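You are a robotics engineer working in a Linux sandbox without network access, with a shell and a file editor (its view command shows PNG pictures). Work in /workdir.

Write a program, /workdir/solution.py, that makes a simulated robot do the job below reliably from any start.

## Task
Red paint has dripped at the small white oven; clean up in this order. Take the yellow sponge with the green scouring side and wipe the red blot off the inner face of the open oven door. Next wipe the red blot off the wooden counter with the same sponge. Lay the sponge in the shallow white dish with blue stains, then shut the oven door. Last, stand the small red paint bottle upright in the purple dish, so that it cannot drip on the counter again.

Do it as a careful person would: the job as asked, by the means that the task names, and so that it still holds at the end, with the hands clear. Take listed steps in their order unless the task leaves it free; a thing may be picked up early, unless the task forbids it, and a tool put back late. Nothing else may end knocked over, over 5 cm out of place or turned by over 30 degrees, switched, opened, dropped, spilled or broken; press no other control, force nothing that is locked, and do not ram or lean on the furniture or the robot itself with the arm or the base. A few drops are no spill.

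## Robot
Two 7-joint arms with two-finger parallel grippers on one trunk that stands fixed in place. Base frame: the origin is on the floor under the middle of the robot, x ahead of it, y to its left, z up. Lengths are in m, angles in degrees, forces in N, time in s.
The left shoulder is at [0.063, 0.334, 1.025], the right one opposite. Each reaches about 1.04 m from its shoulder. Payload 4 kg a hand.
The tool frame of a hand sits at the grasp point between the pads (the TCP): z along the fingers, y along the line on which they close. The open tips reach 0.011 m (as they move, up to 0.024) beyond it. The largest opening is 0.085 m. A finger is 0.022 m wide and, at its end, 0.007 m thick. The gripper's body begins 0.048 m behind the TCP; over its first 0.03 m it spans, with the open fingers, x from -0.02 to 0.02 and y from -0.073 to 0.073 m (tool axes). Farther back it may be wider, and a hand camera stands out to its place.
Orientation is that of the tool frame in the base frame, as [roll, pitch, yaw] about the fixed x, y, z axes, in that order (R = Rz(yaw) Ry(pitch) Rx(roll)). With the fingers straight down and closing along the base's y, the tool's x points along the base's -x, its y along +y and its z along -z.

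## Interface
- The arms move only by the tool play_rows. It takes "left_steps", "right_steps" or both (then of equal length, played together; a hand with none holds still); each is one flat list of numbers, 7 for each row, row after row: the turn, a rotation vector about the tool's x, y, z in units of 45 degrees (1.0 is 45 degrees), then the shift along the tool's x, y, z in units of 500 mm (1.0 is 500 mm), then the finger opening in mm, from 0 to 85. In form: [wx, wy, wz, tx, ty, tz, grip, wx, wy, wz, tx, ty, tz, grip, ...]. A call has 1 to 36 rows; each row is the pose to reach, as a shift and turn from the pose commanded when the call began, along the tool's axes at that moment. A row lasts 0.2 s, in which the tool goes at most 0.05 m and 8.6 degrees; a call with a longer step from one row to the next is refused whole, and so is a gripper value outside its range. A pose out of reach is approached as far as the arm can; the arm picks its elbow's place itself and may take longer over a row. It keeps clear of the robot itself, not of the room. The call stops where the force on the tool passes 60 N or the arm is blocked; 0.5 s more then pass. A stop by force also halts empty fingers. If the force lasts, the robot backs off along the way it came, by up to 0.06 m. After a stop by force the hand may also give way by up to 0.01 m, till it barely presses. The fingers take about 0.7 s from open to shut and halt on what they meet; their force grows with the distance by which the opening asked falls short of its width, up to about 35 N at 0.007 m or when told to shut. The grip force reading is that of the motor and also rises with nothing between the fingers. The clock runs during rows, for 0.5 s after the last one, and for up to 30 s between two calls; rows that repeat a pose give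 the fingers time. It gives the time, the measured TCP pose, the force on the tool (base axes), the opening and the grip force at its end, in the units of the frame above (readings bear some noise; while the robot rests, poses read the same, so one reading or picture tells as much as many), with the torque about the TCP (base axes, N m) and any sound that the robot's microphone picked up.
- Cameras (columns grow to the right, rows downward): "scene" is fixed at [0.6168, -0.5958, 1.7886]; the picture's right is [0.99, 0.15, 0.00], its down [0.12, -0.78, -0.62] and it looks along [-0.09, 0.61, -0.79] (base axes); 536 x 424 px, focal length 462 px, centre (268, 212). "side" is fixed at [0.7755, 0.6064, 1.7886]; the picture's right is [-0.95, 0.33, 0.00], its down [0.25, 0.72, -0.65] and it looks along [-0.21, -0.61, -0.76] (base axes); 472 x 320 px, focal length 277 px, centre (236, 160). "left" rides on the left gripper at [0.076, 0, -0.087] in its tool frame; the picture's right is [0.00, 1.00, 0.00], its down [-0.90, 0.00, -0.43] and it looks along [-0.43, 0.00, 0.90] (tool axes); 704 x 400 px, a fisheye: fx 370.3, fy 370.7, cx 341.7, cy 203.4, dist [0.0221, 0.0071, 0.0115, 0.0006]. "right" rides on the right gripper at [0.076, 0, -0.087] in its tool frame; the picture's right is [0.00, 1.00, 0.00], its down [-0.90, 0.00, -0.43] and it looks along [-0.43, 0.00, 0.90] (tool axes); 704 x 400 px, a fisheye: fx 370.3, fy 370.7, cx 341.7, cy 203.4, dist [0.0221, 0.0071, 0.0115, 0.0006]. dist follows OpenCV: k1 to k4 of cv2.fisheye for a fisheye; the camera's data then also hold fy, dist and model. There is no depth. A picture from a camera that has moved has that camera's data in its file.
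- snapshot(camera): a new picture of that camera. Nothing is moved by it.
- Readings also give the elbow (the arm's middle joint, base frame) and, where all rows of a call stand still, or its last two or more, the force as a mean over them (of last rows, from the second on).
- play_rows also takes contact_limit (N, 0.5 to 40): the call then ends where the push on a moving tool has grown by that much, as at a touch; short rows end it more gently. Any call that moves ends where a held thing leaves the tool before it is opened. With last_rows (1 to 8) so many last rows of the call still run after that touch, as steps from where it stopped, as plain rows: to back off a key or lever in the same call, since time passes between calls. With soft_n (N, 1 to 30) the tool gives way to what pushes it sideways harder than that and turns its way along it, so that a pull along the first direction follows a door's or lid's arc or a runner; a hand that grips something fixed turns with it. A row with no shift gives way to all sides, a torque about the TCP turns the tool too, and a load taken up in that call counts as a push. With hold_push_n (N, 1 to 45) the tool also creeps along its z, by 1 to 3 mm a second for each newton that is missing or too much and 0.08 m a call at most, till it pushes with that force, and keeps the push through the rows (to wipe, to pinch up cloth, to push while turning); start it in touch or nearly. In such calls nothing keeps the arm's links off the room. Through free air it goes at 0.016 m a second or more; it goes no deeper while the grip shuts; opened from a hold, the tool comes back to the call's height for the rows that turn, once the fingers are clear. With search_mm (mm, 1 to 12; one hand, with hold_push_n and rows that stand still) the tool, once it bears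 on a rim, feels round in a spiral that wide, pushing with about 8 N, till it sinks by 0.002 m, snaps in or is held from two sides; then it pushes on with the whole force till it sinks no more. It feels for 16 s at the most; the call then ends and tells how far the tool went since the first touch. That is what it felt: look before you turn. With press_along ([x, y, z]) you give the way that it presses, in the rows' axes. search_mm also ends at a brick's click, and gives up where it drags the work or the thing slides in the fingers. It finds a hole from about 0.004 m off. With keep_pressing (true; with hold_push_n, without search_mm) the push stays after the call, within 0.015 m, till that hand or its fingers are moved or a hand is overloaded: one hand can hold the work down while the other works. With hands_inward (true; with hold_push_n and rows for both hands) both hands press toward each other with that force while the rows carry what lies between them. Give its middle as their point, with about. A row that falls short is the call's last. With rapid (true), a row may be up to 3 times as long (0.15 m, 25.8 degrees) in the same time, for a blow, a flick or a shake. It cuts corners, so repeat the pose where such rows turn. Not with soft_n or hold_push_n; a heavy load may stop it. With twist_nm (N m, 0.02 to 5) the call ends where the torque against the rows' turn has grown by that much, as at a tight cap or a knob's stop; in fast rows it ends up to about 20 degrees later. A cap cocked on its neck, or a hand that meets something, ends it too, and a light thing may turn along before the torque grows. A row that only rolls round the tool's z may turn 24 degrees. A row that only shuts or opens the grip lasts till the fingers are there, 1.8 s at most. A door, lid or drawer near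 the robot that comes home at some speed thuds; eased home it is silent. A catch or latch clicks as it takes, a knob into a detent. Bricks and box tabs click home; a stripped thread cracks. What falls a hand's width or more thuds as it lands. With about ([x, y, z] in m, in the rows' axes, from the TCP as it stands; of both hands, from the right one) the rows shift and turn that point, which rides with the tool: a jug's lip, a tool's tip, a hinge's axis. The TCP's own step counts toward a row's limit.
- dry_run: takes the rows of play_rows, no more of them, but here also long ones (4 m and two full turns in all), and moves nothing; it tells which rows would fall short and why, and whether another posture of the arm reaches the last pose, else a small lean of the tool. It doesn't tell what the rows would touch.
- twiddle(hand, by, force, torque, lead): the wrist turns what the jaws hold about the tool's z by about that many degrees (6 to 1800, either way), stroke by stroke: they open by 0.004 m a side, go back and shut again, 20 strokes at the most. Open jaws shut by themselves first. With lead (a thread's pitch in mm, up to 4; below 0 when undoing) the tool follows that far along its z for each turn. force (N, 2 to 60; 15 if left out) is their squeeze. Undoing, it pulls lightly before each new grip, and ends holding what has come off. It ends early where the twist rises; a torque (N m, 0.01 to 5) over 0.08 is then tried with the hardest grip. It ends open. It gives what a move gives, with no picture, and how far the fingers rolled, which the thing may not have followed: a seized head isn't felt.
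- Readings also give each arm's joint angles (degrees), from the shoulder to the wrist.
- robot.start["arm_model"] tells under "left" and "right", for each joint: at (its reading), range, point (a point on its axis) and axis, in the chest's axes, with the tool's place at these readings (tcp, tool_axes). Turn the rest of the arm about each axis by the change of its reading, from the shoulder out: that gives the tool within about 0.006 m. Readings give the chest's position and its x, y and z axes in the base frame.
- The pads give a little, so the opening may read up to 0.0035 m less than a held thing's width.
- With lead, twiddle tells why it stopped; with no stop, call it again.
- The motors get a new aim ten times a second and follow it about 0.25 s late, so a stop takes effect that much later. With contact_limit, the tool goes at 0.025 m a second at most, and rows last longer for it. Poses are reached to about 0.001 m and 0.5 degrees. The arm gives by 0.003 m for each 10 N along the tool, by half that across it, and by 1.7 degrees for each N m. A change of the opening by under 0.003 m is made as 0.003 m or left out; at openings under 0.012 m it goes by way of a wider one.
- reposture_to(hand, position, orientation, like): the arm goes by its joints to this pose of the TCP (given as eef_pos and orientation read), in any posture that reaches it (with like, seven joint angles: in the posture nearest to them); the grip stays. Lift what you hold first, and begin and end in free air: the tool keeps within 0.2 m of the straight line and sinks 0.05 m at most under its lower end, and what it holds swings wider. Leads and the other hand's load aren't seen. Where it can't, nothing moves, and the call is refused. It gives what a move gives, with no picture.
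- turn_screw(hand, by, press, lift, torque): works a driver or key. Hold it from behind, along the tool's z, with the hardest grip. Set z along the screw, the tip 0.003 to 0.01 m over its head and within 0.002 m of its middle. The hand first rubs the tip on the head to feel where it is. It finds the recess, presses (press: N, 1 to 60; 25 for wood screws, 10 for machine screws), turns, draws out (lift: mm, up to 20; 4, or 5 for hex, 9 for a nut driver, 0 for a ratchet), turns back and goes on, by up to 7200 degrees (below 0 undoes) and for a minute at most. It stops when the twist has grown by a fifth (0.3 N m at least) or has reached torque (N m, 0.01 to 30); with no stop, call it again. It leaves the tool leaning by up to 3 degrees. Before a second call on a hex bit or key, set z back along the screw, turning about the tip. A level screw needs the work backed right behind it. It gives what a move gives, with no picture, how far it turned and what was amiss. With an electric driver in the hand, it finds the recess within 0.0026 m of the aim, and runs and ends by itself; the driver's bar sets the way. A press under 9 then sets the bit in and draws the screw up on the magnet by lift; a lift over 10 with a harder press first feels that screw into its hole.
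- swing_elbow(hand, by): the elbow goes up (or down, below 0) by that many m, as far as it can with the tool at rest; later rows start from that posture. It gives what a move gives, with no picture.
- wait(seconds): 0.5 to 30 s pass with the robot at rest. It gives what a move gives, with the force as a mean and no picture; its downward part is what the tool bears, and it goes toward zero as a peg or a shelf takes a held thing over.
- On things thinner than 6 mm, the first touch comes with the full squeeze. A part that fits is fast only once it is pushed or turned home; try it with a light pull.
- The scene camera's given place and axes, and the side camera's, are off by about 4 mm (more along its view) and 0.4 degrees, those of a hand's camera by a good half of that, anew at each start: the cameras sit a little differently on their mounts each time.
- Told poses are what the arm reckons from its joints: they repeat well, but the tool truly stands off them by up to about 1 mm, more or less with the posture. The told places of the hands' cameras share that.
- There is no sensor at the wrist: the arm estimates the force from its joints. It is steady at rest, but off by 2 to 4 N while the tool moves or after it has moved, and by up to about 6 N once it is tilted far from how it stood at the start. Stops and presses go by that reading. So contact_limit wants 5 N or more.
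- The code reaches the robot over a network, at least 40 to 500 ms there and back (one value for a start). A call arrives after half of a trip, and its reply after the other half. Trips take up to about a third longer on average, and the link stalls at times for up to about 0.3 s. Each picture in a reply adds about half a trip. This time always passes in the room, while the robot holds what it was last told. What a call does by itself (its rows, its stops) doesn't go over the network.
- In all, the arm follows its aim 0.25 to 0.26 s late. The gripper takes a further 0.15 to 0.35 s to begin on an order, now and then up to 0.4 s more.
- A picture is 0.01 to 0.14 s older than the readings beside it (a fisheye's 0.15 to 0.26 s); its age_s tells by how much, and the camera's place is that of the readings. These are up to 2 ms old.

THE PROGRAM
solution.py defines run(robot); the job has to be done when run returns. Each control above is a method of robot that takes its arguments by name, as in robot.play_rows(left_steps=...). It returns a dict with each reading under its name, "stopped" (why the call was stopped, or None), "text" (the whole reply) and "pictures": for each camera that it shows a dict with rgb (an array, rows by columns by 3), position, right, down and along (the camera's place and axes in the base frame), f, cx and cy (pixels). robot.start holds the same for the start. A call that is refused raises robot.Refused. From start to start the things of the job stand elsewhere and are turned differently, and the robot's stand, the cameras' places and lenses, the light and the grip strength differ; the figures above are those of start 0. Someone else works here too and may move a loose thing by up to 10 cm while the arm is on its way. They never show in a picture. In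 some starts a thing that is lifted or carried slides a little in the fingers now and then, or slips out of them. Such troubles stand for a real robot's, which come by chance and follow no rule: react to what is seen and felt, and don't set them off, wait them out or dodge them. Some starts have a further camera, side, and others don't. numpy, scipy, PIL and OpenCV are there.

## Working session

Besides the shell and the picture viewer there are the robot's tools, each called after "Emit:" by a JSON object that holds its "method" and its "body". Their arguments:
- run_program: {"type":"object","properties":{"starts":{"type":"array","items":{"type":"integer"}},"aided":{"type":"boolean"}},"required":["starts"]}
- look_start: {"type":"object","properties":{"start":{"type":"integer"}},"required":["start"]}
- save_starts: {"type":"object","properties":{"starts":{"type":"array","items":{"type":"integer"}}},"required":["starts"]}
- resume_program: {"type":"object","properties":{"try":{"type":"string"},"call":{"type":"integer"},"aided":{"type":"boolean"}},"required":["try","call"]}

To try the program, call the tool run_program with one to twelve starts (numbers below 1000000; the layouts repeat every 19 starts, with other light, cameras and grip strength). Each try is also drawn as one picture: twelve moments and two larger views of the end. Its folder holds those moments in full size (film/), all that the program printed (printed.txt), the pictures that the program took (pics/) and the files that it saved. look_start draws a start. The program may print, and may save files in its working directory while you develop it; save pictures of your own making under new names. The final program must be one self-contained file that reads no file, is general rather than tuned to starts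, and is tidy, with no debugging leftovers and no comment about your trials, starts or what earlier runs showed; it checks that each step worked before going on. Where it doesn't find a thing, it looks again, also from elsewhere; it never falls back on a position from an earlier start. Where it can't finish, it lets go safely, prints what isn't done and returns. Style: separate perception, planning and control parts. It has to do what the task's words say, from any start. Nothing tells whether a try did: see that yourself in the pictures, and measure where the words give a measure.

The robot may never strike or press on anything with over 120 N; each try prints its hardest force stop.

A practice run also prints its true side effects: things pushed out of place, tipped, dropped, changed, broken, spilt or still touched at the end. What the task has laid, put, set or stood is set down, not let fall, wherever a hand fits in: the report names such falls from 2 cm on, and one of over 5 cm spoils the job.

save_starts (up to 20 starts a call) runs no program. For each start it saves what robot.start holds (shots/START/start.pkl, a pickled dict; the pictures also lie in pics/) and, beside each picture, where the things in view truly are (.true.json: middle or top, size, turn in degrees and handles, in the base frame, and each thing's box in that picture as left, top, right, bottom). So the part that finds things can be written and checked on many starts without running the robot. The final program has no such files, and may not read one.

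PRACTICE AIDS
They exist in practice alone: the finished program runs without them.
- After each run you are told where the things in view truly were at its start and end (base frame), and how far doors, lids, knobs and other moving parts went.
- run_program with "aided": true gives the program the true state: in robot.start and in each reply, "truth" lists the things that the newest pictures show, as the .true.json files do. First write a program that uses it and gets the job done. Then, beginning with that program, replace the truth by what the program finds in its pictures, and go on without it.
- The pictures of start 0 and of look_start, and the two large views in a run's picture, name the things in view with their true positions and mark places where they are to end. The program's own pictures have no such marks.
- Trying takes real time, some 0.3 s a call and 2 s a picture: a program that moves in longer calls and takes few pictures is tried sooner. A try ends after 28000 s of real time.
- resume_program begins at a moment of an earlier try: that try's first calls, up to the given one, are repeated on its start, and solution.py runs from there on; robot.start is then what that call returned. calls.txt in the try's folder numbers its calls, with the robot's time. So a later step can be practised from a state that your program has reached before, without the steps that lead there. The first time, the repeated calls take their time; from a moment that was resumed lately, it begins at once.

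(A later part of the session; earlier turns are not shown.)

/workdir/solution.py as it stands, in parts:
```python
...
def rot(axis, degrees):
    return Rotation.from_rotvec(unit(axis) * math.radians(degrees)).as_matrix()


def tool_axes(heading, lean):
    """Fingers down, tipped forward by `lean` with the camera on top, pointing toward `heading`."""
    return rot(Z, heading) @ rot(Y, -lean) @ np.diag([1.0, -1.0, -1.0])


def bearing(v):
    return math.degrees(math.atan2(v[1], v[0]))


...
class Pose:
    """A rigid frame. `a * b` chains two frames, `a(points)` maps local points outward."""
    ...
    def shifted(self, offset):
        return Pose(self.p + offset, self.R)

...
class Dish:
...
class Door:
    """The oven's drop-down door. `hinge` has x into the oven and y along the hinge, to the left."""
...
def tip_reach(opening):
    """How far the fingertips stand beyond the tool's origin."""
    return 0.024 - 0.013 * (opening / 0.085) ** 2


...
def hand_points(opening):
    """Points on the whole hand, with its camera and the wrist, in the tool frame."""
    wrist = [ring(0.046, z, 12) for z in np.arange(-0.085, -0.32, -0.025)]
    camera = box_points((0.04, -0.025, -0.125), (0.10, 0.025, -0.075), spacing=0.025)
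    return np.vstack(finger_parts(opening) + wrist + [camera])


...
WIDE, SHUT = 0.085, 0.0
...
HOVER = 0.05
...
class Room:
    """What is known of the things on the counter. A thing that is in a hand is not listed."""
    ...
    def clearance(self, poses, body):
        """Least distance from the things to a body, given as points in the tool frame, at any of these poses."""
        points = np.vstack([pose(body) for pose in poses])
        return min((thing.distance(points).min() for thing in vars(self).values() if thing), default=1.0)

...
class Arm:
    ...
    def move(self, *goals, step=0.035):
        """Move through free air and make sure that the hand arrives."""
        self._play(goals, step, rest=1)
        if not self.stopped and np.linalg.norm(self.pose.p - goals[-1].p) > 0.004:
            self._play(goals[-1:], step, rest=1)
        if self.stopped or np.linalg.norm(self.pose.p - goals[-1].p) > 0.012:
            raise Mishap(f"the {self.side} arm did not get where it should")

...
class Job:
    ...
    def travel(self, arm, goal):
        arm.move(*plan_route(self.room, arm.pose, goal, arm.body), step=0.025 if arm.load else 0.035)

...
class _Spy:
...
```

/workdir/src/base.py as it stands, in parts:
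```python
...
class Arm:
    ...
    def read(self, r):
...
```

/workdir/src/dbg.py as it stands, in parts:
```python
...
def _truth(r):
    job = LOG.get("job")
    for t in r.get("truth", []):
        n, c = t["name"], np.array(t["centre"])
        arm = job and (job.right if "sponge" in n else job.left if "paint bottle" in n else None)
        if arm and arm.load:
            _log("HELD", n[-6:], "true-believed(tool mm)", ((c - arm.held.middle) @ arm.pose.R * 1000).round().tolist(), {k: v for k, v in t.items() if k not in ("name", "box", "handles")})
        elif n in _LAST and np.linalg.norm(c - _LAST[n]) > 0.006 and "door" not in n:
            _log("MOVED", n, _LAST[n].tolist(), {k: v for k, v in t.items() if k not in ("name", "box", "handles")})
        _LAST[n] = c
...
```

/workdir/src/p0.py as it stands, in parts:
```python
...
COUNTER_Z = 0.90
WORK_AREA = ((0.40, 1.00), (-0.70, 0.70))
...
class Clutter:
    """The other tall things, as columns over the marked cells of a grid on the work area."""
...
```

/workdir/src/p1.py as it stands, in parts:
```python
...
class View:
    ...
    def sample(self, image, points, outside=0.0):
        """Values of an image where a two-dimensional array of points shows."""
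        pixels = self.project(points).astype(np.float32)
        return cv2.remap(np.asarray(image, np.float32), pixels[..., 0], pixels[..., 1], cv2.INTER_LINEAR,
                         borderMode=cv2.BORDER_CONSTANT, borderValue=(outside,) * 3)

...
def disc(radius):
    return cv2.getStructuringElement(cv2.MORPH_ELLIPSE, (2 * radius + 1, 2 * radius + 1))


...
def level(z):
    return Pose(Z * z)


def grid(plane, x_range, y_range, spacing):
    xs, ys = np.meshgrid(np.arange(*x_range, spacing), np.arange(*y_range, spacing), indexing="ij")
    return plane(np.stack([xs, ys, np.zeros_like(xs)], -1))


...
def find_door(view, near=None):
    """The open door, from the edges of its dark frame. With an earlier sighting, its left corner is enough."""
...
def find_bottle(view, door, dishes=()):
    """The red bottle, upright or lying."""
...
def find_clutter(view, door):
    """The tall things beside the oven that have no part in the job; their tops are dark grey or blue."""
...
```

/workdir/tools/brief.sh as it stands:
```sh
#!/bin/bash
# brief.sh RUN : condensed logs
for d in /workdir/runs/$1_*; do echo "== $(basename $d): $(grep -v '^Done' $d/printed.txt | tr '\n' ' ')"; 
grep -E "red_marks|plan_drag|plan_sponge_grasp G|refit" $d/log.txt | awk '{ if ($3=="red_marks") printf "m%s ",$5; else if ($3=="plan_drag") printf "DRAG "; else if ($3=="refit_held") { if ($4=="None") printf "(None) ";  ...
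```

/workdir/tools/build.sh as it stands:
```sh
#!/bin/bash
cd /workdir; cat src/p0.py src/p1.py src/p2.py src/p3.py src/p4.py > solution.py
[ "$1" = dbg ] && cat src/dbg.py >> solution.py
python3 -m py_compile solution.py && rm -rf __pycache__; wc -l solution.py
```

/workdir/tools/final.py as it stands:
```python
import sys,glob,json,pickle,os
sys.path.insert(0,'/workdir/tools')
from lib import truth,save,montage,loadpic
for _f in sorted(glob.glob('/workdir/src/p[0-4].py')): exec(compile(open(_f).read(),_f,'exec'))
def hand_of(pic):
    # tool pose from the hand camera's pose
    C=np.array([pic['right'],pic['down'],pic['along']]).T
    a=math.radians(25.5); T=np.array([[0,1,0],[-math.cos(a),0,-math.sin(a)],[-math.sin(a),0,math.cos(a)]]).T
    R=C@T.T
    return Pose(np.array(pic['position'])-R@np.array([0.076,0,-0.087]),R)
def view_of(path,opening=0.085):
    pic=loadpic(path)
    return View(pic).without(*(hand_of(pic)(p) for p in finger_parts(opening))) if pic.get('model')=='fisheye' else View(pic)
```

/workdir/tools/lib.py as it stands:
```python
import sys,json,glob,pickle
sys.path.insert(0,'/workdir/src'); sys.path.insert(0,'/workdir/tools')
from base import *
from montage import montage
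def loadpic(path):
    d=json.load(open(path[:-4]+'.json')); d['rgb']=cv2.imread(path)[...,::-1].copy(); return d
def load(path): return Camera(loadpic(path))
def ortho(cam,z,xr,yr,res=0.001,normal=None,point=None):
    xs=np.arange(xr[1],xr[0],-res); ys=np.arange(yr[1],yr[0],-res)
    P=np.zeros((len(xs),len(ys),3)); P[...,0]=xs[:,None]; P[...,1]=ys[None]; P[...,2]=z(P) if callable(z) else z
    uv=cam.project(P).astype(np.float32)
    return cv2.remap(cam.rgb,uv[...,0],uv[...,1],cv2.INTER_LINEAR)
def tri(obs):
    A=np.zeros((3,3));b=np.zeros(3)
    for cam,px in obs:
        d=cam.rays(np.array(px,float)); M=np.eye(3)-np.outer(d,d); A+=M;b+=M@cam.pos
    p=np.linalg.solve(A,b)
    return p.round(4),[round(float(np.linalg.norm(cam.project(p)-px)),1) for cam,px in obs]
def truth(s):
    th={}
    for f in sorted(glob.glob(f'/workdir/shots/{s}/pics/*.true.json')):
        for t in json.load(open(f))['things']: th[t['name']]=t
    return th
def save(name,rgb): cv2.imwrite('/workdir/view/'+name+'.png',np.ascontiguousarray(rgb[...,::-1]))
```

```bash
cd /workdir; tools/brief.sh 012; grep -h MOVED runs/012_*/log.txt | grep -v sponge | cut -c1-200 | head -30; for s in 46 47; do echo == $s; grep -E "plan_|find_sponge|MOVED" runs/012_start$s/log.txt | cut -c1-150 | head -24; done; echo == 48; tail -12 runs/012_start48/log.txt | cut -c1-200
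```

```text
== 012_start44: Starting over: the white dish is no longer under the hand. 
G[h-8 l20) 0.009)] G[h-7 l20) 0.009)] m3140 m2879 m0 m1491 m64 m89 m41 m20 ([0,-0,-5] 5) 
== 012_start45: Starting over: what the hand held has slipped out. 
G[h80 l30) 0.022)] G[h78 l30) 0.021)] ([0,1,6] 0) G[h14 l23) 0.019)] G[h13 l23) 0.019)] ([6,1,9] 5) m2454 m142 m0 m1458 m26 m19 m26 m0 
== 012_start46: Stopped: the sponge cannot be gripped. Not done: wipe the oven door; wipe the counter; lay the sponge in the white dish; shut the oven door; stand the paint bottle in the purple dish. 
DRAG DRAG DRAG DRAG DRAG DRAG DRAG DRAG DRAG DRAG DRAG DRAG 
== 012_start47: Stopped: the sponge cannot be gripped. Not done: wipe the oven door; wipe the counter; lay the sponge in the white dish; shut the oven door; stand the paint bottle in the purple dish. 
DRAG DRAG DRAG DRAG DRAG DRAG DRAG DRAG DRAG DRAG DRAG DRAG 
== 012_start48: Starting over: the white dish is no longer under the hand. Starting over: the white dish is no longer under the hand. Stopped: the paint bottle cannot be gripped. Not done: stand the paint bottle in the purple dish. 
DRAG G[h-14 l30) 0.012)] G[h-15 l30) 0.013)] m2725 m1 m1400 m98 m18 m0 
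== 012_start49: 
DRAG DRAG DRAG DRAG DRAG G[h45 l20) 0.013)] G[h44 l20) 0.014)] m2634 m0 m1276 m16 m79 m0 
== 012_start50: 
G[h83 l30) 0.010)] G[h86 l30) 0.014)] ([0,2,5] 1) m3177 m0 m1477 m274 m19 m0 
== 012_start51: 
DRAG DRAG G[h42 l30) 0.015)] G[h42 l30) 0.017)] ([2,2,5] -3) m2543 m0 m1803 m0 
== 012_start52: 
DRAG G[h63 l20) 0.013)] G[h61 l20) 0.013)] ([1,1,4] 1) m2809 m0 ([-1,0,-4] -7) m1466 m0 
== 012_start53: 
G[h-9 l30) 0.013)] G[h-8 l30) 0.012)] m3091 m21 m0 m0 m1604 m210 m17 m49 m0 
== 012_start54: 
DRAG DRAG G[h66 l30) 0.008)] G[h65 l30) 0.009)] ([0,1,4] 2) m3413 m0 m1506 m0 
== 012_start55: Starting over: the fingers met something beside the sponge. 
G[h-24 l30) 0.013)] G[h-22 l30) 0.012)] G[h-24 l30) 0.013)] G[h-23 l30) 0.014)] ([2,0,1] 5) m2256 m71 m16 m0 m1466 m21 m14 m0 
#3 t17.6 MOVED lump of clay [0.579, 0.528, 0.914] {'centre': [0.672, 0.527, 0.916], 'corners': [[0.694, 0.544, 0.926], [0.651, 0.543, 0.908], [0.659, 0.507, 0.915], [0.695, 0.515, 0.912]], 'top_z': 0.
#4 t17.6 MOVED lump of clay [0.672, 0.527, 0.916] {'centre': [0.579, 0.528, 0.914], 'corners': [[0.578, 0.554, 0.908], [0.559, 0.541, 0.914], [0.574, 0.505, 0.911], [0.607, 0.521, 0.916]], 'top_z': 0.
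#4 t17.6 MOVED lump of clay [0.579, 0.528, 0.914] {'centre': [0.672, 0.527, 0.916], 'corners': [[0.694, 0.544, 0.926], [0.651, 0.543, 0.908], [0.659, 0.507, 0.915], [0.695, 0.515, 0.912]], 'top_z': 0.
#4 t17.6 MOVED clay star [0.924, -0.324, 1.169] {'centre': [0.925, -0.373, 1.169], 'size': [0.03, 0.029, 0.004], 'yaw': 0.0, 'tilt': 0, 'foot_top_z': [1.167, 1.171]}
#7 t23.9 MOVED lump of clay [0.672, 0.527, 0.916] {'centre': [0.579, 0.528, 0.914], 'corners': [[0.578, 0.554, 0.908], [0.559, 0.541, 0.914], [0.574, 0.505, 0.911], [0.607, 0.521, 0.916]], 'top_z': 0.
#7 t23.9 MOVED lump of clay [0.579, 0.528, 0.914] {'centre': [0.672, 0.527, 0.916], 'corners': [[0.694, 0.544, 0.926], [0.651, 0.543, 0.908], [0.659, 0.507, 0.915], [0.695, 0.515, 0.912]], 'top_z': 0.
#9 t26.3 MOVED lump of clay [0.672, 0.527, 0.916] {'centre': [0.579, 0.528, 0.914], 'corners': [[0.578, 0.554, 0.908], [0.559, 0.541, 0.914], [0.574, 0.505, 0.911], [0.607, 0.521, 0.916]], 'top_z': 0.
#9 t26.3 MOVED lump of clay [0.579, 0.528, 0.914] {'centre': [0.672, 0.527, 0.916], 'corners': [[0.694, 0.544, 0.926], [0.651, 0.543, 0.908], [0.659, 0.507, 0.915], [0.695, 0.515, 0.912]], 'top_z': 0.
#14 t34.2 MOVED lump of clay [0.672, 0.527, 0.916] {'centre': [0.579, 0.528, 0.914], 'corners': [[0.578, 0.554, 0.908], [0.559, 0.541, 0.914], [0.574, 0.505, 0.911], [0.607, 0.521, 0.916]], 'top_z': 0
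#14 t34.2 MOVED lump of clay [0.579, 0.528, 0.914] {'centre': [0.672, 0.527, 0.916], 'corners': [[0.694, 0.544, 0.926], [0.651, 0.543, 0.908], [0.659, 0.507, 0.915], [0.695, 0.515, 0.912]], 'top_z': 0
#16 t39.1 MOVED lump of clay [0.672, 0.527, 0.916] {'centre': [0.579, 0.528, 0.914], 'corners': [[0.578, 0.554, 0.908], [0.559, 0.541, 0.914], [0.574, 0.505, 0.911], [0.607, 0.521, 0.916]], 'top_z': 0
#16 t39.1 MOVED lump of clay [0.579, 0.528, 0.914] {'centre': [0.672, 0.527, 0.916], 'corners': [[0.694, 0.544, 0.926], [0.651, 0.543, 0.908], [0.659, 0.507, 0.915], [0.695, 0.515, 0.912]], 'top_z': 0
#18 t42.8 MOVED lump of clay [0.672, 0.527, 0.916] {'centre': [0.579, 0.528, 0.914], 'corners': [[0.578, 0.554, 0.908], [0.559, 0.541, 0.914], [0.574, 0.505, 0.911], [0.607, 0.521, 0.916]], 'top_z': 0
#18 t42.8 MOVED lump of clay [0.579, 0.528, 0.914] {'centre': [0.672, 0.527, 0.916], 'corners': [[0.694, 0.544, 0.926], [0.651, 0.543, 0.908], [0.659, 0.507, 0.915], [0.695, 0.515, 0.912]], 'top_z': 0
#25 t66.9 MOVED lump of clay [0.672, 0.527, 0.916] {'centre': [0.579, 0.528, 0.914], 'corners': [[0.578, 0.554, 0.908], [0.559, 0.541, 0.914], [0.574, 0.505, 0.911], [0.607, 0.521, 0.916]], 'top_z': 0
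#25 t66.9 MOVED lump of clay [0.579, 0.528, 0.914] {'centre': [0.672, 0.527, 0.916], 'corners': [[0.694, 0.544, 0.926], [0.651, 0.543, 0.908], [0.659, 0.507, 0.915], [0.695, 0.515, 0.912]], 'top_z': 0
#27 t71.3 MOVED lump of clay [0.672, 0.527, 0.916] {'centre': [0.579, 0.528, 0.914], 'corners': [[0.578, 0.554, 0.908], [0.559, 0.541, 0.914], [0.574, 0.505, 0.911], [0.607, 0.521, 0.916]], 'top_z': 0
#27 t71.3 MOVED lump of clay [0.579, 0.528, 0.914] {'centre': [0.672, 0.527, 0.916], 'corners': [[0.694, 0.544, 0.926], [0.651, 0.543, 0.908], [0.659, 0.507, 0.915], [0.695, 0.515, 0.912]], 'top_z': 0
#34 t96.0 MOVED lump of clay [0.672, 0.527, 0.916] {'centre': [0.579, 0.528, 0.914], 'corners': [[0.578, 0.554, 0.908], [0.559, 0.541, 0.914], [0.574, 0.505, 0.911], [0.607, 0.521, 0.916]], 'top_z': 0
#34 t96.0 MOVED lump of clay [0.579, 0.528, 0.914] {'centre': [0.672, 0.527, 0.916], 'corners': [[0.694, 0.544, 0.926], [0.651, 0.543, 0.908], [0.659, 0.507, 0.915], [0.695, 0.515, 0.912]], 'top_z': 0
#42 t121.1 MOVED lump of clay [0.672, 0.527, 0.916] {'centre': [0.579, 0.528, 0.914], 'corners': [[0.578, 0.554, 0.908], [0.559, 0.541, 0.914], [0.574, 0.505, 0.911], [0.607, 0.521, 0.916]], 'top_z': 
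#42 t121.1 MOVED lump of clay [0.579, 0.528, 0.914] {'centre': [0.672, 0.527, 0.916], 'corners': [[0.694, 0.544, 0.926], [0.651, 0.543, 0.908], [0.659, 0.507, 0.915], [0.695, 0.515, 0.912]], 'top_z': 
#49 t145.8 MOVED lump of clay [0.672, 0.527, 0.916] {'centre': [0.579, 0.528, 0.914], 'corners': [[0.578, 0.554, 0.908], [0.559, 0.541, 0.914], [0.574, 0.505, 0.911], [0.607, 0.521, 0.916]], 'top_z': 
#49 t145.8 MOVED lump of clay [0.579, 0.528, 0.914] {'centre': [0.672, 0.527, 0.916], 'corners': [[0.694, 0.544, 0.926], [0.651, 0.543, 0.908], [0.659, 0.507, 0.915], [0.695, 0.515, 0.912]], 'top_z': 
#57 t171.2 MOVED lump of clay [0.672, 0.527, 0.916] {'centre': [0.579, 0.528, 0.914], 'corners': [[0.578, 0.554, 0.908], [0.559, 0.541, 0.914], [0.574, 0.505, 0.911], [0.607, 0.521, 0.916]], 'top_z': 
#57 t171.2 MOVED lump of clay [0.579, 0.528, 0.914] {'centre': [0.672, 0.527, 0.916], 'corners': [[0.694, 0.544, 0.926], [0.651, 0.543, 0.908], [0.659, 0.507, 0.915], [0.695, 0.515, 0.912]], 'top_z': 
#59 t173.2 MOVED lump of clay [0.672, 0.527, 0.916] {'centre': [0.579, 0.528, 0.914], 'corners': [[0.578, 0.554, 0.908], [0.559, 0.541, 0.914], [0.574, 0.505, 0.911], [0.607, 0.521, 0.916]], 'top_z': 
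#59 t173.2 MOVED lump of clay [0.579, 0.528, 0.914] {'centre': [0.672, 0.527, 0.916], 'corners': [[0.694, 0.544, 0.926], [0.651, 0.543, 0.908], [0.659, 0.507, 0.915], [0.695, 0.515, 0.912]], 'top_z': 
#61 t177.7 MOVED lump of clay [0.672, 0.527, 0.916] {'centre': [0.579, 0.528, 0.914], 'corners': [[0.578, 0.554, 0.908], [0.559, 0.541, 0.914], [0.574, 0.505, 0.911], [0.607, 0.521, 0.916]], 'top_z': 
#61 t177.7 MOVED lump of clay [0.579, 0.528, 0.914] {'centre': [0.672, 0.527, 0.916], 'corners': [[0.694, 0.544, 0.926], [0.651, 0.543, 0.908], [0.659, 0.507, 0.915], [0.695, 0.515, 0.912]], 'top_z': 
== 46
#3 t17.5 MOVED lump of clay [0.579, 0.478, 0.914] {'centre': [0.672, 0.477, 0.916], 'corners': [[0.694, 0.494, 0.926], [0.651, 0.493, 0.908], [0.659, 
#3 t17.5 MOVED separated paint bottle [0.527, 0.232, 0.949] {'centre': [0.6, 0.67, 0.949], 'size': [0.035, 0.035, 0.098], 'yaw': -90.0, 'tilt': 0, 'fo
#4 t17.5 MOVED separated paint bottle [0.6, 0.67, 0.949] {'centre': [0.527, 0.232, 0.949], 'size': [0.035, 0.035, 0.098], 'yaw': -172.0, 'tilt': 0, 'f
#4 t17.5 MOVED lump of clay [0.672, 0.477, 0.916] {'centre': [0.579, 0.478, 0.914], 'corners': [[0.578, 0.504, 0.908], [0.559, 0.491, 0.914], [0.574, 
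#4 t17.5 MOVED lump of clay [0.579, 0.478, 0.914] {'centre': [0.672, 0.477, 0.916], 'corners': [[0.694, 0.494, 0.926], [0.651, 0.493, 0.908], [0.659, 
#4 t17.5 MOVED separated paint bottle [0.527, 0.232, 0.949] {'centre': [0.6, 0.67, 0.949], 'size': [0.035, 0.035, 0.098], 'yaw': -90.0, 'tilt': 0, 'fo
#4 t17.5 find_sponge Sponge([0.563, -0.162, 0.9] yaw 0 up [0.0, 0.0, 1.0] h32) cpu 0.2
#7 t23.8 MOVED separated paint bottle [0.6, 0.67, 0.949] {'centre': [0.527, 0.232, 0.949], 'size': [0.035, 0.035, 0.098], 'yaw': -172.0, 'tilt': 0, 'f
#7 t23.8 MOVED lump of clay [0.672, 0.477, 0.916] {'centre': [0.579, 0.478, 0.914], 'corners': [[0.578, 0.504, 0.908], [0.559, 0.491, 0.914], [0.574, 
#7 t23.8 MOVED lump of clay [0.579, 0.478, 0.914] {'centre': [0.672, 0.477, 0.916], 'corners': [[0.694, 0.494, 0.926], [0.651, 0.493, 0.908], [0.659, 
#7 t23.8 MOVED separated paint bottle [0.527, 0.232, 0.949] {'centre': [0.6, 0.67, 0.949], 'size': [0.035, 0.035, 0.098], 'yaw': -90.0, 'tilt': 0, 'fo
#7 t23.8 find_sponge Sponge([0.562, -0.162, 0.9] yaw -0 up [0.0, 0.0, 1.0] h32) cpu 0.2
#7 t23.8 plan_sponge_grasp None cpu 0.0
#7 t23.8 plan_drag Pose([0.557, -0.146, 0.947] h0 l17) [0.0, 0.022, 0.0] cpu 0.4
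#13 t35.7 MOVED sponge [0.564, -0.165, 0.916] {'centre': [0.56, -0.156, 0.916], 'corners': [[0.517, -0.124, 0.929], [0.514, -0.184, 0.903], [0.604, -0
#13 t35.7 MOVED separated paint bottle [0.6, 0.67, 0.949] {'centre': [0.527, 0.232, 0.949], 'size': [0.035, 0.035, 0.098], 'yaw': -172.0, 'tilt': 0, '
#13 t35.7 MOVED lump of clay [0.672, 0.477, 0.916] {'centre': [0.579, 0.478, 0.914], 'corners': [[0.578, 0.504, 0.908], [0.559, 0.491, 0.914], [0.574,
#13 t35.7 MOVED lump of clay [0.579, 0.478, 0.914] {'centre': [0.672, 0.477, 0.916], 'corners': [[0.694, 0.494, 0.926], [0.651, 0.493, 0.908], [0.659,
#13 t35.7 MOVED separated paint bottle [0.527, 0.232, 0.949] {'centre': [0.6, 0.67, 0.949], 'size': [0.035, 0.035, 0.098], 'yaw': -90.0, 'tilt': 0, 'f
#13 t35.7 find_sponge Sponge([0.56, -0.155, 0.9] yaw 0 up [0.0, 0.0, 1.0] h32) cpu 0.1
#13 t35.7 plan_sponge_grasp None cpu 0.0
#13 t35.7 plan_drag Pose([0.557, -0.148, 0.947] h0 l19) [0.006, 0.021, 0.0] cpu 0.4
#19 t48.1 MOVED separated paint bottle [0.6, 0.67, 0.949] {'centre': [0.527, 0.232, 0.949], 'size': [0.035, 0.035, 0.098], 'yaw': -172.0, 'tilt': 0, '
#19 t48.1 MOVED lump of clay [0.672, 0.477, 0.916] {'centre': [0.579, 0.478, 0.914], 'corners': [[0.578, 0.504, 0.908], [0.559, 0.491, 0.914], [0.574,
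== 47
#3 t17.5 MOVED lump of clay [0.579, 0.528, 0.914] {'centre': [0.672, 0.527, 0.916], 'corners': [[0.694, 0.544, 0.926], [0.651, 0.543, 0.908], [0.659, 
#4 t17.5 MOVED lump of clay [0.672, 0.527, 0.916] {'centre': [0.579, 0.528, 0.914], 'corners': [[0.578, 0.554, 0.908], [0.559, 0.541, 0.914], [0.574, 
#4 t17.5 MOVED lump of clay [0.579, 0.528, 0.914] {'centre': [0.672, 0.527, 0.916], 'corners': [[0.694, 0.544, 0.926], [0.651, 0.543, 0.908], [0.659, 
#4 t17.5 MOVED clay star [0.924, -0.324, 1.169] {'centre': [0.925, -0.373, 1.169], 'size': [0.03, 0.029, 0.004], 'yaw': 0.0, 'tilt': 0, 'foot_top_z': 
#4 t17.5 find_sponge Sponge([0.555, -0.111, 0.9] yaw 172 up [0.0, 0.0, 1.0] h32) cpu 0.2
#7 t23.7 MOVED lump of clay [0.672, 0.527, 0.916] {'centre': [0.579, 0.528, 0.914], 'corners': [[0.578, 0.554, 0.908], [0.559, 0.541, 0.914], [0.574, 
#7 t23.7 MOVED lump of clay [0.579, 0.528, 0.914] {'centre': [0.672, 0.527, 0.916], 'corners': [[0.694, 0.544, 0.926], [0.651, 0.543, 0.908], [0.659, 
#7 t23.7 find_sponge Sponge([0.553, -0.111, 0.9] yaw -8 up [0.0, 0.0, 1.0] h32) cpu 0.2
#7 t23.7 plan_sponge_grasp None cpu 0.0
#7 t23.7 plan_drag Pose([0.55, -0.104, 0.947] h0 l19) [0.006, 0.021, 0.0] cpu 0.3
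#13 t35.3 MOVED sponge [0.556, -0.114, 0.916] {'centre': [0.556, -0.103, 0.916], 'corners': [[0.52, -0.064, 0.929], [0.506, -0.122, 0.903], [0.593, -0
#13 t35.3 MOVED lump of clay [0.672, 0.527, 0.916] {'centre': [0.579, 0.528, 0.914], 'corners': [[0.578, 0.554, 0.908], [0.559, 0.541, 0.914], [0.574,
#13 t35.3 MOVED lump of clay [0.579, 0.528, 0.914] {'centre': [0.672, 0.527, 0.916], 'corners': [[0.694, 0.544, 0.926], [0.651, 0.543, 0.908], [0.659,
#13 t35.3 find_sponge Sponge([0.554, -0.101, 0.9] yaw -12 up [0.0, 0.0, 1.0] h32) cpu 0.1
#13 t35.3 plan_sponge_grasp None cpu 0.0
#13 t35.3 plan_drag Pose([0.549, -0.103, 0.947] h0 l19) [0.006, 0.021, 0.0] cpu 0.3
#20 t48.0 MOVED lump of clay [0.672, 0.527, 0.916] {'centre': [0.579, 0.528, 0.914], 'corners': [[0.578, 0.554, 0.908], [0.559, 0.541, 0.914], [0.574,
#20 t48.0 MOVED lump of clay [0.579, 0.528, 0.914] {'centre': [0.672, 0.527, 0.916], 'corners': [[0.694, 0.544, 0.926], [0.651, 0.543, 0.908], [0.659,
#20 t48.0 find_sponge Sponge([0.554, -0.102, 0.9] yaw -9 up [0.0, 0.0, 1.0] h32) cpu 0.2
#20 t48.0 plan_sponge_grasp None cpu 0.0
#20 t48.0 plan_drag Pose([0.549, -0.104, 0.947] h0 l19) [0.006, 0.021, 0.0] cpu 0.4
#27 t60.2 MOVED lump of clay [0.672, 0.527, 0.916] {'centre': [0.579, 0.528, 0.914], 'corners': [[0.578, 0.554, 0.908], [0.559, 0.541, 0.914], [0.574,
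#27 t60.2 MOVED lump of clay [0.579, 0.528, 0.914] {'centre': [0.672, 0.527, 0.916], 'corners': [[0.694, 0.544, 0.926], [0.651, 0.543, 0.908], [0.659,
#27 t60.2 find_sponge Sponge([0.555, -0.104, 0.9] yaw -8 up [0.0, 0.0, 1.0] h32) cpu 0.2
== 48
#81 t222.9 MOVED lump of clay [0.579, 0.478, 0.914] {'centre': [0.672, 0.477, 0.916], 'corners': [[0.694, 0.494, 0.926], [0.651, 0.493, 0.908], [0.659, 0.457, 0.915], [0.695, 0.465, 0.912]], 'top_z': 
#81 t222.9 MOVED clay star [0.925, -0.423, 1.169] {'centre': [0.924, -0.374, 1.169], 'size': [0.03, 0.029, 0.004], 'yaw': 40.0, 'tilt': 0, 'foot_top_z': [1.167, 1.171]}
#81 t222.9 MOVED separated paint bottle [0.75, 0.331, 0.949] {'centre': [0.6, 0.67, 0.949], 'size': [0.035, 0.035, 0.098], 'yaw': -90.0, 'tilt': 0, 'foot_top_z': [0.9, 0.998]}
#81 t222.9 find_door None cpu 0.1
#82 t227.0    l play 10  [0.6982, 0.3311, 1.0895] F [-0.2, -0.4, 0.9] gap 0.0605 0.1 q [1, 24, 2, 75, -1, 51, 1]
#83 t227.0 MOVED separated paint bottle [0.6, 0.67, 0.949] {'centre': [0.75, 0.331, 0.949], 'size': [0.035, 0.035, 0.098], 'yaw': -177.0, 'tilt': 0, 'foot_top_z': [0.9, 0.998]}
#83 t227.0 MOVED lump of clay [0.672, 0.477, 0.916] {'centre': [0.579, 0.478, 0.914], 'corners': [[0.578, 0.504, 0.908], [0.559, 0.491, 0.914], [0.574, 0.455, 0.911], [0.607, 0.471, 0.916]], 'top_z': 
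#83 t227.0 MOVED separated paint bottle [0.75, 0.331, 0.949] {'centre': [0.6, 0.67, 0.949], 'size': [0.035, 0.035, 0.098], 'yaw': -90.0, 'tilt': 0, 'foot_top_z': [0.9, 0.998]}
#83 t227.0 find_bottle Bottle([0.754, 0.331, 0.9] yaw 0 up [0.0, 0.0, 1.0]) cpu 0.1
#83 t227.0 plan_bottle_grasp None cpu 0.1
#84 t230.7    l play 10  [0.5388, 0.3409, 1.23] F [-0.7, -1.3, 0.6] gap 0.0605 0.0 q [-1, 0, 2, 81, -1, 66, 2]
#85 t232.4    r play 4  [0.5402, -0.1807, 1.2299] F [0.2, 0.7, 0.3] gap 0.0853 0.1 q [43, 5, 21, 77, 11, 69, -24]
```

```bash
cd /workdir; cat src/x1.py; python3 - <<'E'
p=open('src/dbg.py').read()
p=p.replace('''        n, c = t["name"], np.array(t["centre"])
''','''        n, c = t["name"], np.array(t["centre"])
        if not any(w in n for w in ("sponge", "dish", "bottle", "barrel")) or c[1] > 0.6: continue
''').replace('if k not in ("name", "box", "handles")','if k in ("centre", "tilt", "top_z")')
open('src/dbg.py','w').write(p)
E
grep -E "MOVED (mix|bead sort|sealed)" runs/012_*/log.txt | cut -c1-150; grep -E "MOVED sep" runs/012_*/log.txt | grep -v "0.6, 0.67" | cut -c1-150; grep -vE "MOVED" runs/012_start46/log.txt | sed -n 12,26p | cut -c1-170; sed -n 1,14p runs/012_start46/calls.txt | cut -c1-100
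```

```text
def run(robot):
    robot = _Spy(robot)
    robot.start.setdefault("pictures", {})
    job = Job(robot); arm = job.right
    job.room = Room(Door(Pose([0.788, -0.313, 0.922])), None, Dish(np.array([0.768, -0.054, 0.9]), 0.02), Dish(np.array([0.7, 0.279, 0.9]), 0.036), None, Bottle(Pose([0.749, 0.166, 0.9])))
    arm.opening = SPONGE_HOLD
    hand = Pose([0.597, 0.026, 0.94], tool_axes(0, 25)); arm.load = Sponge(hand.inverse() * Pose([0.61, 0.026, 0.9]))
    blot = Blot(Pose([0.61, 0.026, 0.9]), 0.017)
    places = grid(blot.pose, (-0.07, 0.07), (-0.085, 0.085), 0.0005)
    def look(tag):
        m = job.inspect(blot, places)
        ps = [(places[p].mean(0), p.sum()) for p in patches(m, 3)]
        print(tag, [(((c - blot.pose.p) * 1000).round()[:2].tolist(), int(n)) for c, n in ps])
        return ps[0][0] if ps else None
    def stroke(pts, push):
        poses = [Pose(p) * arm.load.pose.inverse() for p in pts]
        job.travel(arm, poses[0].shifted(Z * 0.025))
        arm.feel(poses[0].shifted(-Z * 0.02), 6)
        depth = Z * (arm.pose.p[2] - poses[0].p[2] - 0.003)
        arm.rub([p.shifted(depth) for p in poses], push, -Z)
        arm.move(arm.pose.shifted(Z * 0.04), step=0.02)
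    s = look("start")
    for tag, offs, push in (("oneway", [(0, 0.02), (0, -0.02)], 7), ("oneway long", [(0, -0.05), (0, 0.05)], 7), ("dab front", [(-0.03, 0)] * 10, 7),
                            ("dab side", [(0, 0.02)] * 10, 7), ("light", [(0, -0.04), (0, 0.04)], 3), ("hard", [(0, 0.04), (0, -0.04)], 13)):
        if s is None: break
        stroke([s + [x, y, 0] for x, y in offs], push)
        s = look(tag)
runs/012_start55/log.txt:#84 t218.5 MOVED mixing dish [0.77, 0.0, 0.91] {'centre': [0.78, 0.001, 0.91], 'size': [0.13, 0.127, 0.02], 'yaw': 1.0, 'tilt
runs/012_start44/log.txt:#106 t260.7 MOVED separated paint bottle [0.689, 0.221, 1.011] {'centre': [0.686, 0.222, 0.953], 'size': [0.035, 0.035, 0.098
runs/012_start45/log.txt:#121 t278.7 MOVED separated paint bottle [0.713, 0.239, 1.005] {'centre': [0.713, 0.237, 0.953], 'size': [0.035, 0.035, 0.098
runs/012_start49/log.txt:#122 t298.0 MOVED separated paint bottle [0.702, 0.19, 1.006] {'centre': [0.699, 0.192, 0.953], 'size': [0.035, 0.035, 0.098]
runs/012_start50/log.txt:#93 t237.9 MOVED separated paint bottle [0.743, 0.235, 1.006] {'centre': [0.743, 0.234, 0.953], 'size': [0.035, 0.035, 0.098]
runs/012_start51/log.txt:#82 t176.7 MOVED separated paint bottle [0.771, 0.277, 1.009] {'centre': [0.774, 0.278, 0.953], 'size': [0.035, 0.035, 0.098]
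runs/012_start52/log.txt:#75 t165.5 MOVED separated paint bottle [0.688, 0.248, 1.006] {'centre': [0.691, 0.247, 0.953], 'size': [0.035, 0.035, 0.098]
runs/012_start53/log.txt:#103 t252.9 MOVED separated paint bottle [0.728, 0.29, 1.005] {'centre': [0.731, 0.29, 0.953], 'size': [0.035, 0.035, 0.098],
runs/012_start54/log.txt:#66 t151.7 MOVED separated paint bottle [0.709, 0.26, 0.949] {'centre': [0.65, 0.67, 0.949], 'size': [0.035, 0.035, 0.098], '
runs/012_start54/log.txt:#68 t154.7 MOVED separated paint bottle [0.65, 0.67, 0.949] {'centre': [0.709, 0.26, 0.949], 'size': [0.035, 0.035, 0.098], '
runs/012_start54/log.txt:#82 t175.3 MOVED separated paint bottle [0.805, 0.086, 1.004] {'centre': [0.807, 0.084, 0.953], 'size': [0.035, 0.035, 0.098]
runs/012_start55/log.txt:#94 t241.2 MOVED separated paint bottle [0.711, 0.473, 0.949] {'centre': [0.6, 0.77, 0.949], 'size': [0.035, 0.035, 0.098], '
runs/012_start55/log.txt:#96 t243.3 MOVED separated paint bottle [0.6, 0.77, 0.949] {'centre': [0.711, 0.473, 0.949], 'size': [0.035, 0.035, 0.098], '
runs/012_start55/log.txt:#96 t243.3 MOVED separated paint bottle [0.711, 0.473, 0.949] {'centre': [0.6, 0.77, 0.949], 'size': [0.035, 0.035, 0.098], '
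runs/012_start55/log.txt:#110 t266.4 MOVED separated paint bottle [0.688, 0.245, 1.005] {'centre': [0.689, 0.245, 0.953], 'size': [0.035, 0.035, 0.098
#7 t23.8 find_sponge Sponge([0.562, -0.162, 0.9] yaw -0 up [0.0, 0.0, 1.0] h32) cpu 0.2
#7 t23.8 plan_sponge_grasp None cpu 0.0
#7 t23.8 plan_drag Pose([0.557, -0.146, 0.947] h0 l17) [0.0, 0.022, 0.0] cpu 0.4
#8 t27.5    r play 6  [0.5572, -0.1461, 0.9976] F [0.1, 0.3, -1.1] gap 0.0 21.2 q [10, 23, -8, 90, -5, 53, -16]
#9 t29.6    r play 7  [0.5574, -0.1449, 0.9484] F [-0.1, -0.1, 3.4] gap 0.0 27.9 q [10, 26, -8, 95, -6, 44, -15]
#10 t31.5    r play 6  [0.5573, -0.1263, 0.9463] F [-1.2, -1.9, 2.8] gap 0.0 21.1 q [12, 27, -8, 94, -5, 44, -17]
#11 t33.0    r play 4  [0.5558, -0.1251, 0.995] F [-0.4, 0.4, -1.0] gap 0.0 20.5 q [12, 24, -8, 89, -5, 53, -18]
#12 t35.7    r play 6  [0.5023, -0.1408, 1.0596] F [0.8, 0.0, 0.3] gap 0.0851 0.1 q [31, 7, -2, 105, 23, 45, -47]
#13 t35.7 find_sponge Sponge([0.56, -0.155, 0.9] yaw 0 up [0.0, 0.0, 1.0] h32) cpu 0.1
#13 t35.7 plan_sponge_grasp None cpu 0.0
#13 t35.7 plan_drag Pose([0.557, -0.148, 0.947] h0 l19) [0.006, 0.021, 0.0] cpu 0.4
#14 t39.7    r play 6  [0.5572, -0.1472, 0.9971] F [0.9, 0.3, -0.3] gap 0.0 29.9 q [10, 21, -8, 93, -4, 48, -16]
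#15 t41.8    r play 7  [0.5572, -0.1476, 0.949] F [-1.3, 0.6, 3.8] gap 0.0 28.0 q [10, 24, -8, 99, -4, 40, -16]
#16 t43.7    r play 6  [0.5624, -0.1278, 0.9469] F [-1.6, -1.6, 5.6] gap 0.0 27.5 q [13, 25, -8, 97, -3, 40, -18]
#17 t45.2    r play 4  [0.5624, -0.1272, 0.9943] F [-1.6, 0.7, 0.6] gap 0.0 29.3 q [13, 22, -8, 92, -3, 48, -19]
1 7.8 s reposture_to
2 17.5 s reposture_to
3 17.7 s snapshot
4 18.0 s snapshot
5 21.5 s play_rows
6 23.8 s play_rows
7 23.9 s snapshot
8 27.5 s play_rows
9 29.6 s play_rows
10 31.5 s play_rows
11 33.0 s play_rows
12 35.7 s play_rows
13 35.9 s snapshot
14 39.7 s play_rows
```

View /workdir/runs/012_start46/film.png

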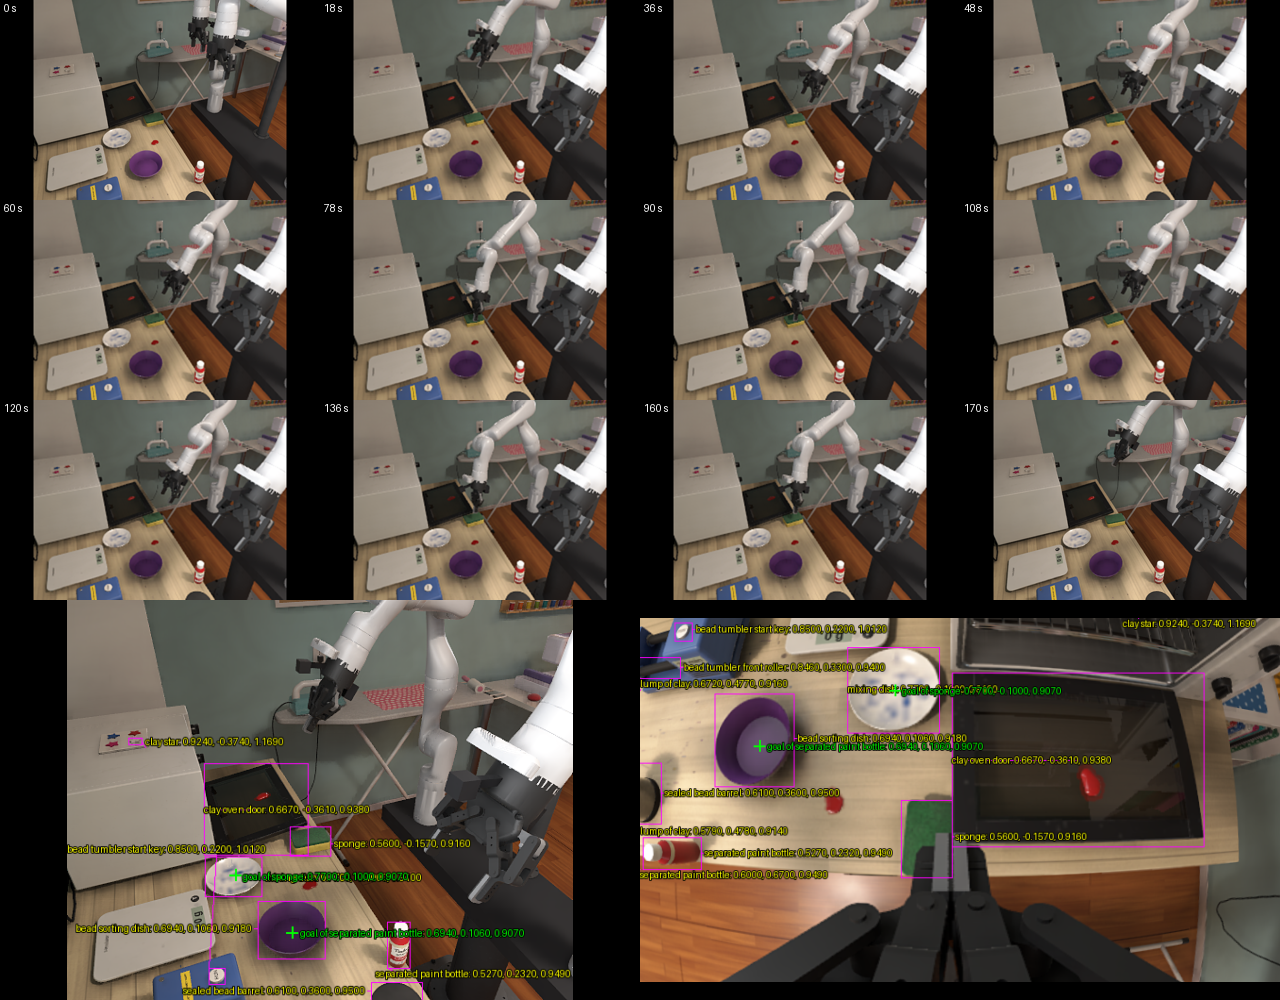

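```bash
cd /workdir; cat > src/x2.py <<'E'

def run(robot):
    robot = _Spy(robot)
    robot.start.setdefault("pictures", {})
    job = Job(robot); arm = job.right
    job.room = Room(Door(Pose([0.787, -0.361, 0.922])), None, Dish(np.array([0.77, -0.1, 0.9]), 0.02), Dish(np.array([0.694, 0.106, 0.9]), 0.036))
    def tr():
        t = [t for t in robot.snapshot(camera="scene")["truth"] if t["name"] == "sponge"][0]
        return np.array(t["centre"]), t
    for tag, off, lean, depth, amp, n, pull in (("zig far", 0.016, 12, 0.008, 0.014, 6, 0.03), ("back", -0.016, 12, 0.008, 0.014, 4, -0.012),
                                              ("straight", 0.0, 12, 0.008, 0, 1, 0.03), ("zig mid", 0.0, 12, 0.008, 0.014, 4, 0.02)):
        c, t = tr()
        axes = rot(np.cross(Z, Y), -lean) @ tool_axes(0, 12)
        hand = Pose(np.array([c[0], c[1] + off, 0.932 - depth]) - axes[:, 2] * tip_reach(SHUT), axes)
        arm.opening = SHUT
        job.travel(arm, hand.shifted(Z * HOVER))
        arm.move(hand, step=0.01)
        path = [hand.shifted(Y * pull * (i + 1) / n + X * amp * (-1) ** i) for i in range(n)] + [hand.shifted(Y * pull)]
        arm.move(*path, step=0.007)
        c1, t1 = tr()
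        arm.move(arm.pose.shifted(Z * HOVER), step=0.02)
        c2, t2 = tr()
        print(tag, "held", ((c1 - c) * 1000).round(), t1["top_z"], "after", ((c2 - c) * 1000).round(), t2["corners"])
E
tools/build.sh dbg; cat src/x2.py >> solution.py
```

```text
1434 solution.py
```

Emit:
{"method": "resume_program", "body": {"try": "runs/012_start46", "call": 6, "aided": true}}

```text
start 46: the program crashed; ended at 43 s after 11 calls; force stops 1, the hardest at 72 N; side effects: clay oven door is still touched; picture: runs/013_start46/film.png
truly, at the start (base frame, m): sponge middle [0.564, -0.165, 0.916]; mixing dish middle [0.77, -0.1, 0.91], turned 0.0 degrees; clay oven door middle [0.667, -0.361, 0.938], turned to 82.7 degrees (shut 0.0, open 88.0); separated paint bottle middle [0.527, 0.232, 0.949], turned -172.0 degrees; bead sorting dish middle [0.694, 0.106, 0.918], turned -178.0 degrees
truly, at the end (base frame, m): sponge middle [0.565, -0.162, 0.916]; mixing dish middle [0.77, -0.1, 0.91], turned 0.0 degrees; clay oven door middle [0.667, -0.361, 0.938], turned to 82.7 degrees (shut 0.0, open 88.0); separated paint bottle middle [0.527, 0.232, 0.949], turned -172.0 degrees; bead sorting dish middle [0.694, 0.106, 0.918], turned -178.0 degrees; sealed bead barrel middle [0.61, 0.36, 0.95], turned 0.0 degrees; clay scale tare button middle [0.864, -0.055, 0.919], slid to -0.0 (shut 0.0, open 0.002); lump of clay middle [0.579, 0.478, 0.914]; lump of clay middle [0.672, 0.477, 0.916]; gift bows drawer middle [0.689, -0.41, 0.703], slid to 0.0 (shut 0.0, open 0.35); bead tumbler start key middle [0.85, 0.22, 1.012], slid to -0.0 (shut 0.0, open 0.003); bead tumbler front roller middle [0.846, 0.33, 0.94], turned to 0.0 degrees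 (shut 0.0, open 360.0); clay scale middle [0.95, 0.0, 0.909], turned -90.0 degrees; separated paint bottle middle [0.6, 0.67, 0.949], turned -90.0 degrees
truly, parts that move: clay oven door turns from 0 (shut) to 88 (open) degrees: 82.7 at the start, 82.7 to 82.7 on the way, 82.7 at the end; bead tumbler start key slides from 0 (shut) to 3 (open) mm: -0 at the start, -0 to -0 on the way, -0 at the end; bead tumbler front roller turns from 0 (shut) to 360 (open) degrees: 0 at the start, 0 to 0 on the way, 0 at the end; clay scale tare button slides from 0 (shut) to 2 (open) mm: -0 at the start, -0 to -0 on the way, -0 at the end; gift bows drawer slides from 0 (shut) to 350 (open) mm: 0 at the start, 0 to 0 on the way, 0 at the end
zig far held [ 0. 22. 11.] 0.961 after [1. 3. 0.] [[0.608, -0.129, 0.929], [0.519, -0.134, 0.929], [0.522, -0.194, 0.903], [0.612, -0.189, 0.903]]
Traceback (most recent call last):
  File "solution.py", line 1451, in run
    arm.move(hand, step=0.01)
    ~~~~~~~~^^^^^^^^^^^^^^^^^
  File "solution.py", line 971, in move
    raise Mishap(f"the {self.side} arm did not get where it should")
<run_path>.Mishap: the right arm did not get where it should
```

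```bash
cd /workdir; python3 - <<'E'
p=open('src/x2.py').read()
a=p.index('    for tag, off'); b=p.index('        arm.opening = SHUT')
p=p[:a]+'''    for tag, off, lean, depth, amp, n, pull in (("straight", -0.008, 25, 0.008, 0, 1, 0.03), ("back", 0.008, 0, 0.008, 0, 1, -0.012),
                                              ("straight0", 0.0, 25, 0.008, 0, 1, 0.03), ("back", 0.008, 0, 0.008, 0.012, 4, -0.02), ("zig mid", 0.0, 25, 0.008, 0.012, 4, 0.03),
                                              ("back", 0.008, 0, 0.008, 0.012, 4, -0.02), ("zig -8", -0.008, 25, 0.008, 0.012, 4, 0.03), ("back", 0.008, 0, 0.008, 0.012, 4, -0.02), ("shallow", -0.008, 25, 0.004, 0, 1, 0.03)):
        c, t = tr()
        axes = rot(np.cross(Z, Y), lean) @ tool_axes(0, 12)
        hand = Pose(np.array([c[0], c[1] + off, 0.932 - depth]) - axes[:, 2] * tip_reach(SHUT), axes)
        cl = job.room.clearance([hand, hand.shifted(Y * pull)], hand_points(SHUT))
        print(tag, "clear %.3f" % cl)
        if cl < 0.002: continue
'''+p[b:]
p=p.replace(', t2["corners"])',', round(bearing(np.array(t2["corners"][0]) - t2["corners"][1])) % 90)')
open('src/x2.py','w').write(p)
E
tools/build.sh dbg; cat src/x2.py >> solution.py
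```

```text
1434 solution.py
```

Emit:
{"method": "resume_program", "body": {"try": "runs/012_start46", "call": 6, "aided": true}}

```text
start 46: the program ran to its end; ended at 104 s after 60 calls; force stops 0; side effects: none; picture: runs/014_start46/film.png
truly, at the start (base frame, m): sponge middle [0.564, -0.165, 0.916]; mixing dish middle [0.77, -0.1, 0.91], turned 0.0 degrees; clay oven door middle [0.667, -0.361, 0.938], turned to 82.7 degrees (shut 0.0, open 88.0); separated paint bottle middle [0.527, 0.232, 0.949], turned -172.0 degrees; bead sorting dish middle [0.694, 0.106, 0.918], turned -178.0 degrees
truly, at the end (base frame, m): sponge middle [0.56, -0.121, 0.916]; mixing dish middle [0.77, -0.1, 0.91], turned 0.0 degrees; clay oven door middle [0.667, -0.361, 0.938], turned to 82.7 degrees (shut 0.0, open 88.0); separated paint bottle middle [0.527, 0.232, 0.949], turned -172.0 degrees; bead sorting dish middle [0.694, 0.106, 0.918], turned -178.0 degrees; sealed bead barrel middle [0.61, 0.36, 0.95], turned 0.0 degrees; clay scale tare button middle [0.864, -0.055, 0.919], slid to -0.0 (shut 0.0, open 0.002); lump of clay middle [0.579, 0.478, 0.914]; lump of clay middle [0.672, 0.477, 0.916]; bead tumbler start key middle [0.85, 0.22, 1.012], slid to -0.0 (shut 0.0, open 0.003); clay scale middle [0.95, 0.0, 0.909], turned -90.0 degrees; bead tumbler front roller middle [0.846, 0.33, 0.94], turned to 0.0 degrees (shut 0.0, open 360.0); separated paint bottle middle [0.6, 0.67, 0.949], turned -90.0 degrees
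truly, parts that move: clay oven door turns from 0 (shut) to 88 (open) degrees: 82.7 at the start, 82.7 to 82.7 on the way, 82.7 at the end; bead tumbler start key slides from 0 (shut) to 3 (open) mm: -0 at the start, -0 to -0 on the way, -0 at the end; clay scale tare button slides from 0 (shut) to 2 (open) mm: -0 at the start, -0 to -0 on the way, -0 at the end; bead tumbler front roller turns from 0 (shut) to 360 (open) degrees: 0 at the start, 0 to 0 on the way, 0 at the end
straight clear 0.007
straight held [ 1. 19.  1.] 0.94 after [ 0. 27.  0.] 0
back clear 0.020
back held [-1. -3.  0.] 0.935 after [-2. -8.  0.] 1
straight0 clear 0.034
straight0 held [ 0. 19.  7.] 0.957 after [ 1. -4.  0.] 2
back clear 0.007
back held [ -3. -16.   0.] 0.934 after [ -2. -19.   0.] 3
zig mid clear 0.011
zig mid held [ 0. 20.  5.] 0.949 after [ 2. 10.  0.] 10
back clear 0.000
zig -8 clear 0.013
zig -8 held [-1. 24.  0.] 0.935 after [-1. 28.  0.] 11
back clear 0.020
back held [ -2. -15.   0.] 0.934 after [ -1. -18.   0.] 12
shallow clear 0.022
shallow held [ 0. 24.  1.] 0.935 after [-1. 28.  0.] 12
```

```bash
cd /workdir; ls runs/012_start48/pics | head -8; cat > tools/t4.py <<'E'
from final import *
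run=sys.argv[1]; fs=sorted(glob.glob(f'/workdir/runs/{run}/pics/*.png'))
L=view_of([f for f in fs if 'left' in f and not os.path.basename(f).startswith('000')][0]); R=view_of([f for f in fs if 'right' in f and not os.path.basename(f).startswith('000')][0])
door=find_door(R); c=find_clutter(L,door); b=find_bottle(L,door)
places=grid(level(COUNTER_Z+0.1),*WORK_AREA,Clutter.SPACING)
im=(L.sample(L.rgb,places)*255).astype(np.uint8); m=c.sideways<=0
e=m&~(cv2.erode(m.astype(np.uint8),disc(1))>0); im[e]=(0,255,0)
im[np.linalg.norm(places[...,:2]-b.pose.p[:2],axis=-1)<0.008]=(255,0,255)
im=cv2.resize(im[::-1,::-1][:,:200],None,fx=2.66,fy=2.66)
a=(L.rgb*255).astype(np.uint8); h=min(a.shape[0],im.shape[0]); save('a',np.hstack([a[:h],im[:h]]))
E
cd tools; python3 t4.py 012_start48
```

```text
000_left.json
000_left.png
000_right.json
000_right.png
000_scene.json
000_scene.png
000_side.json
000_side.png
```

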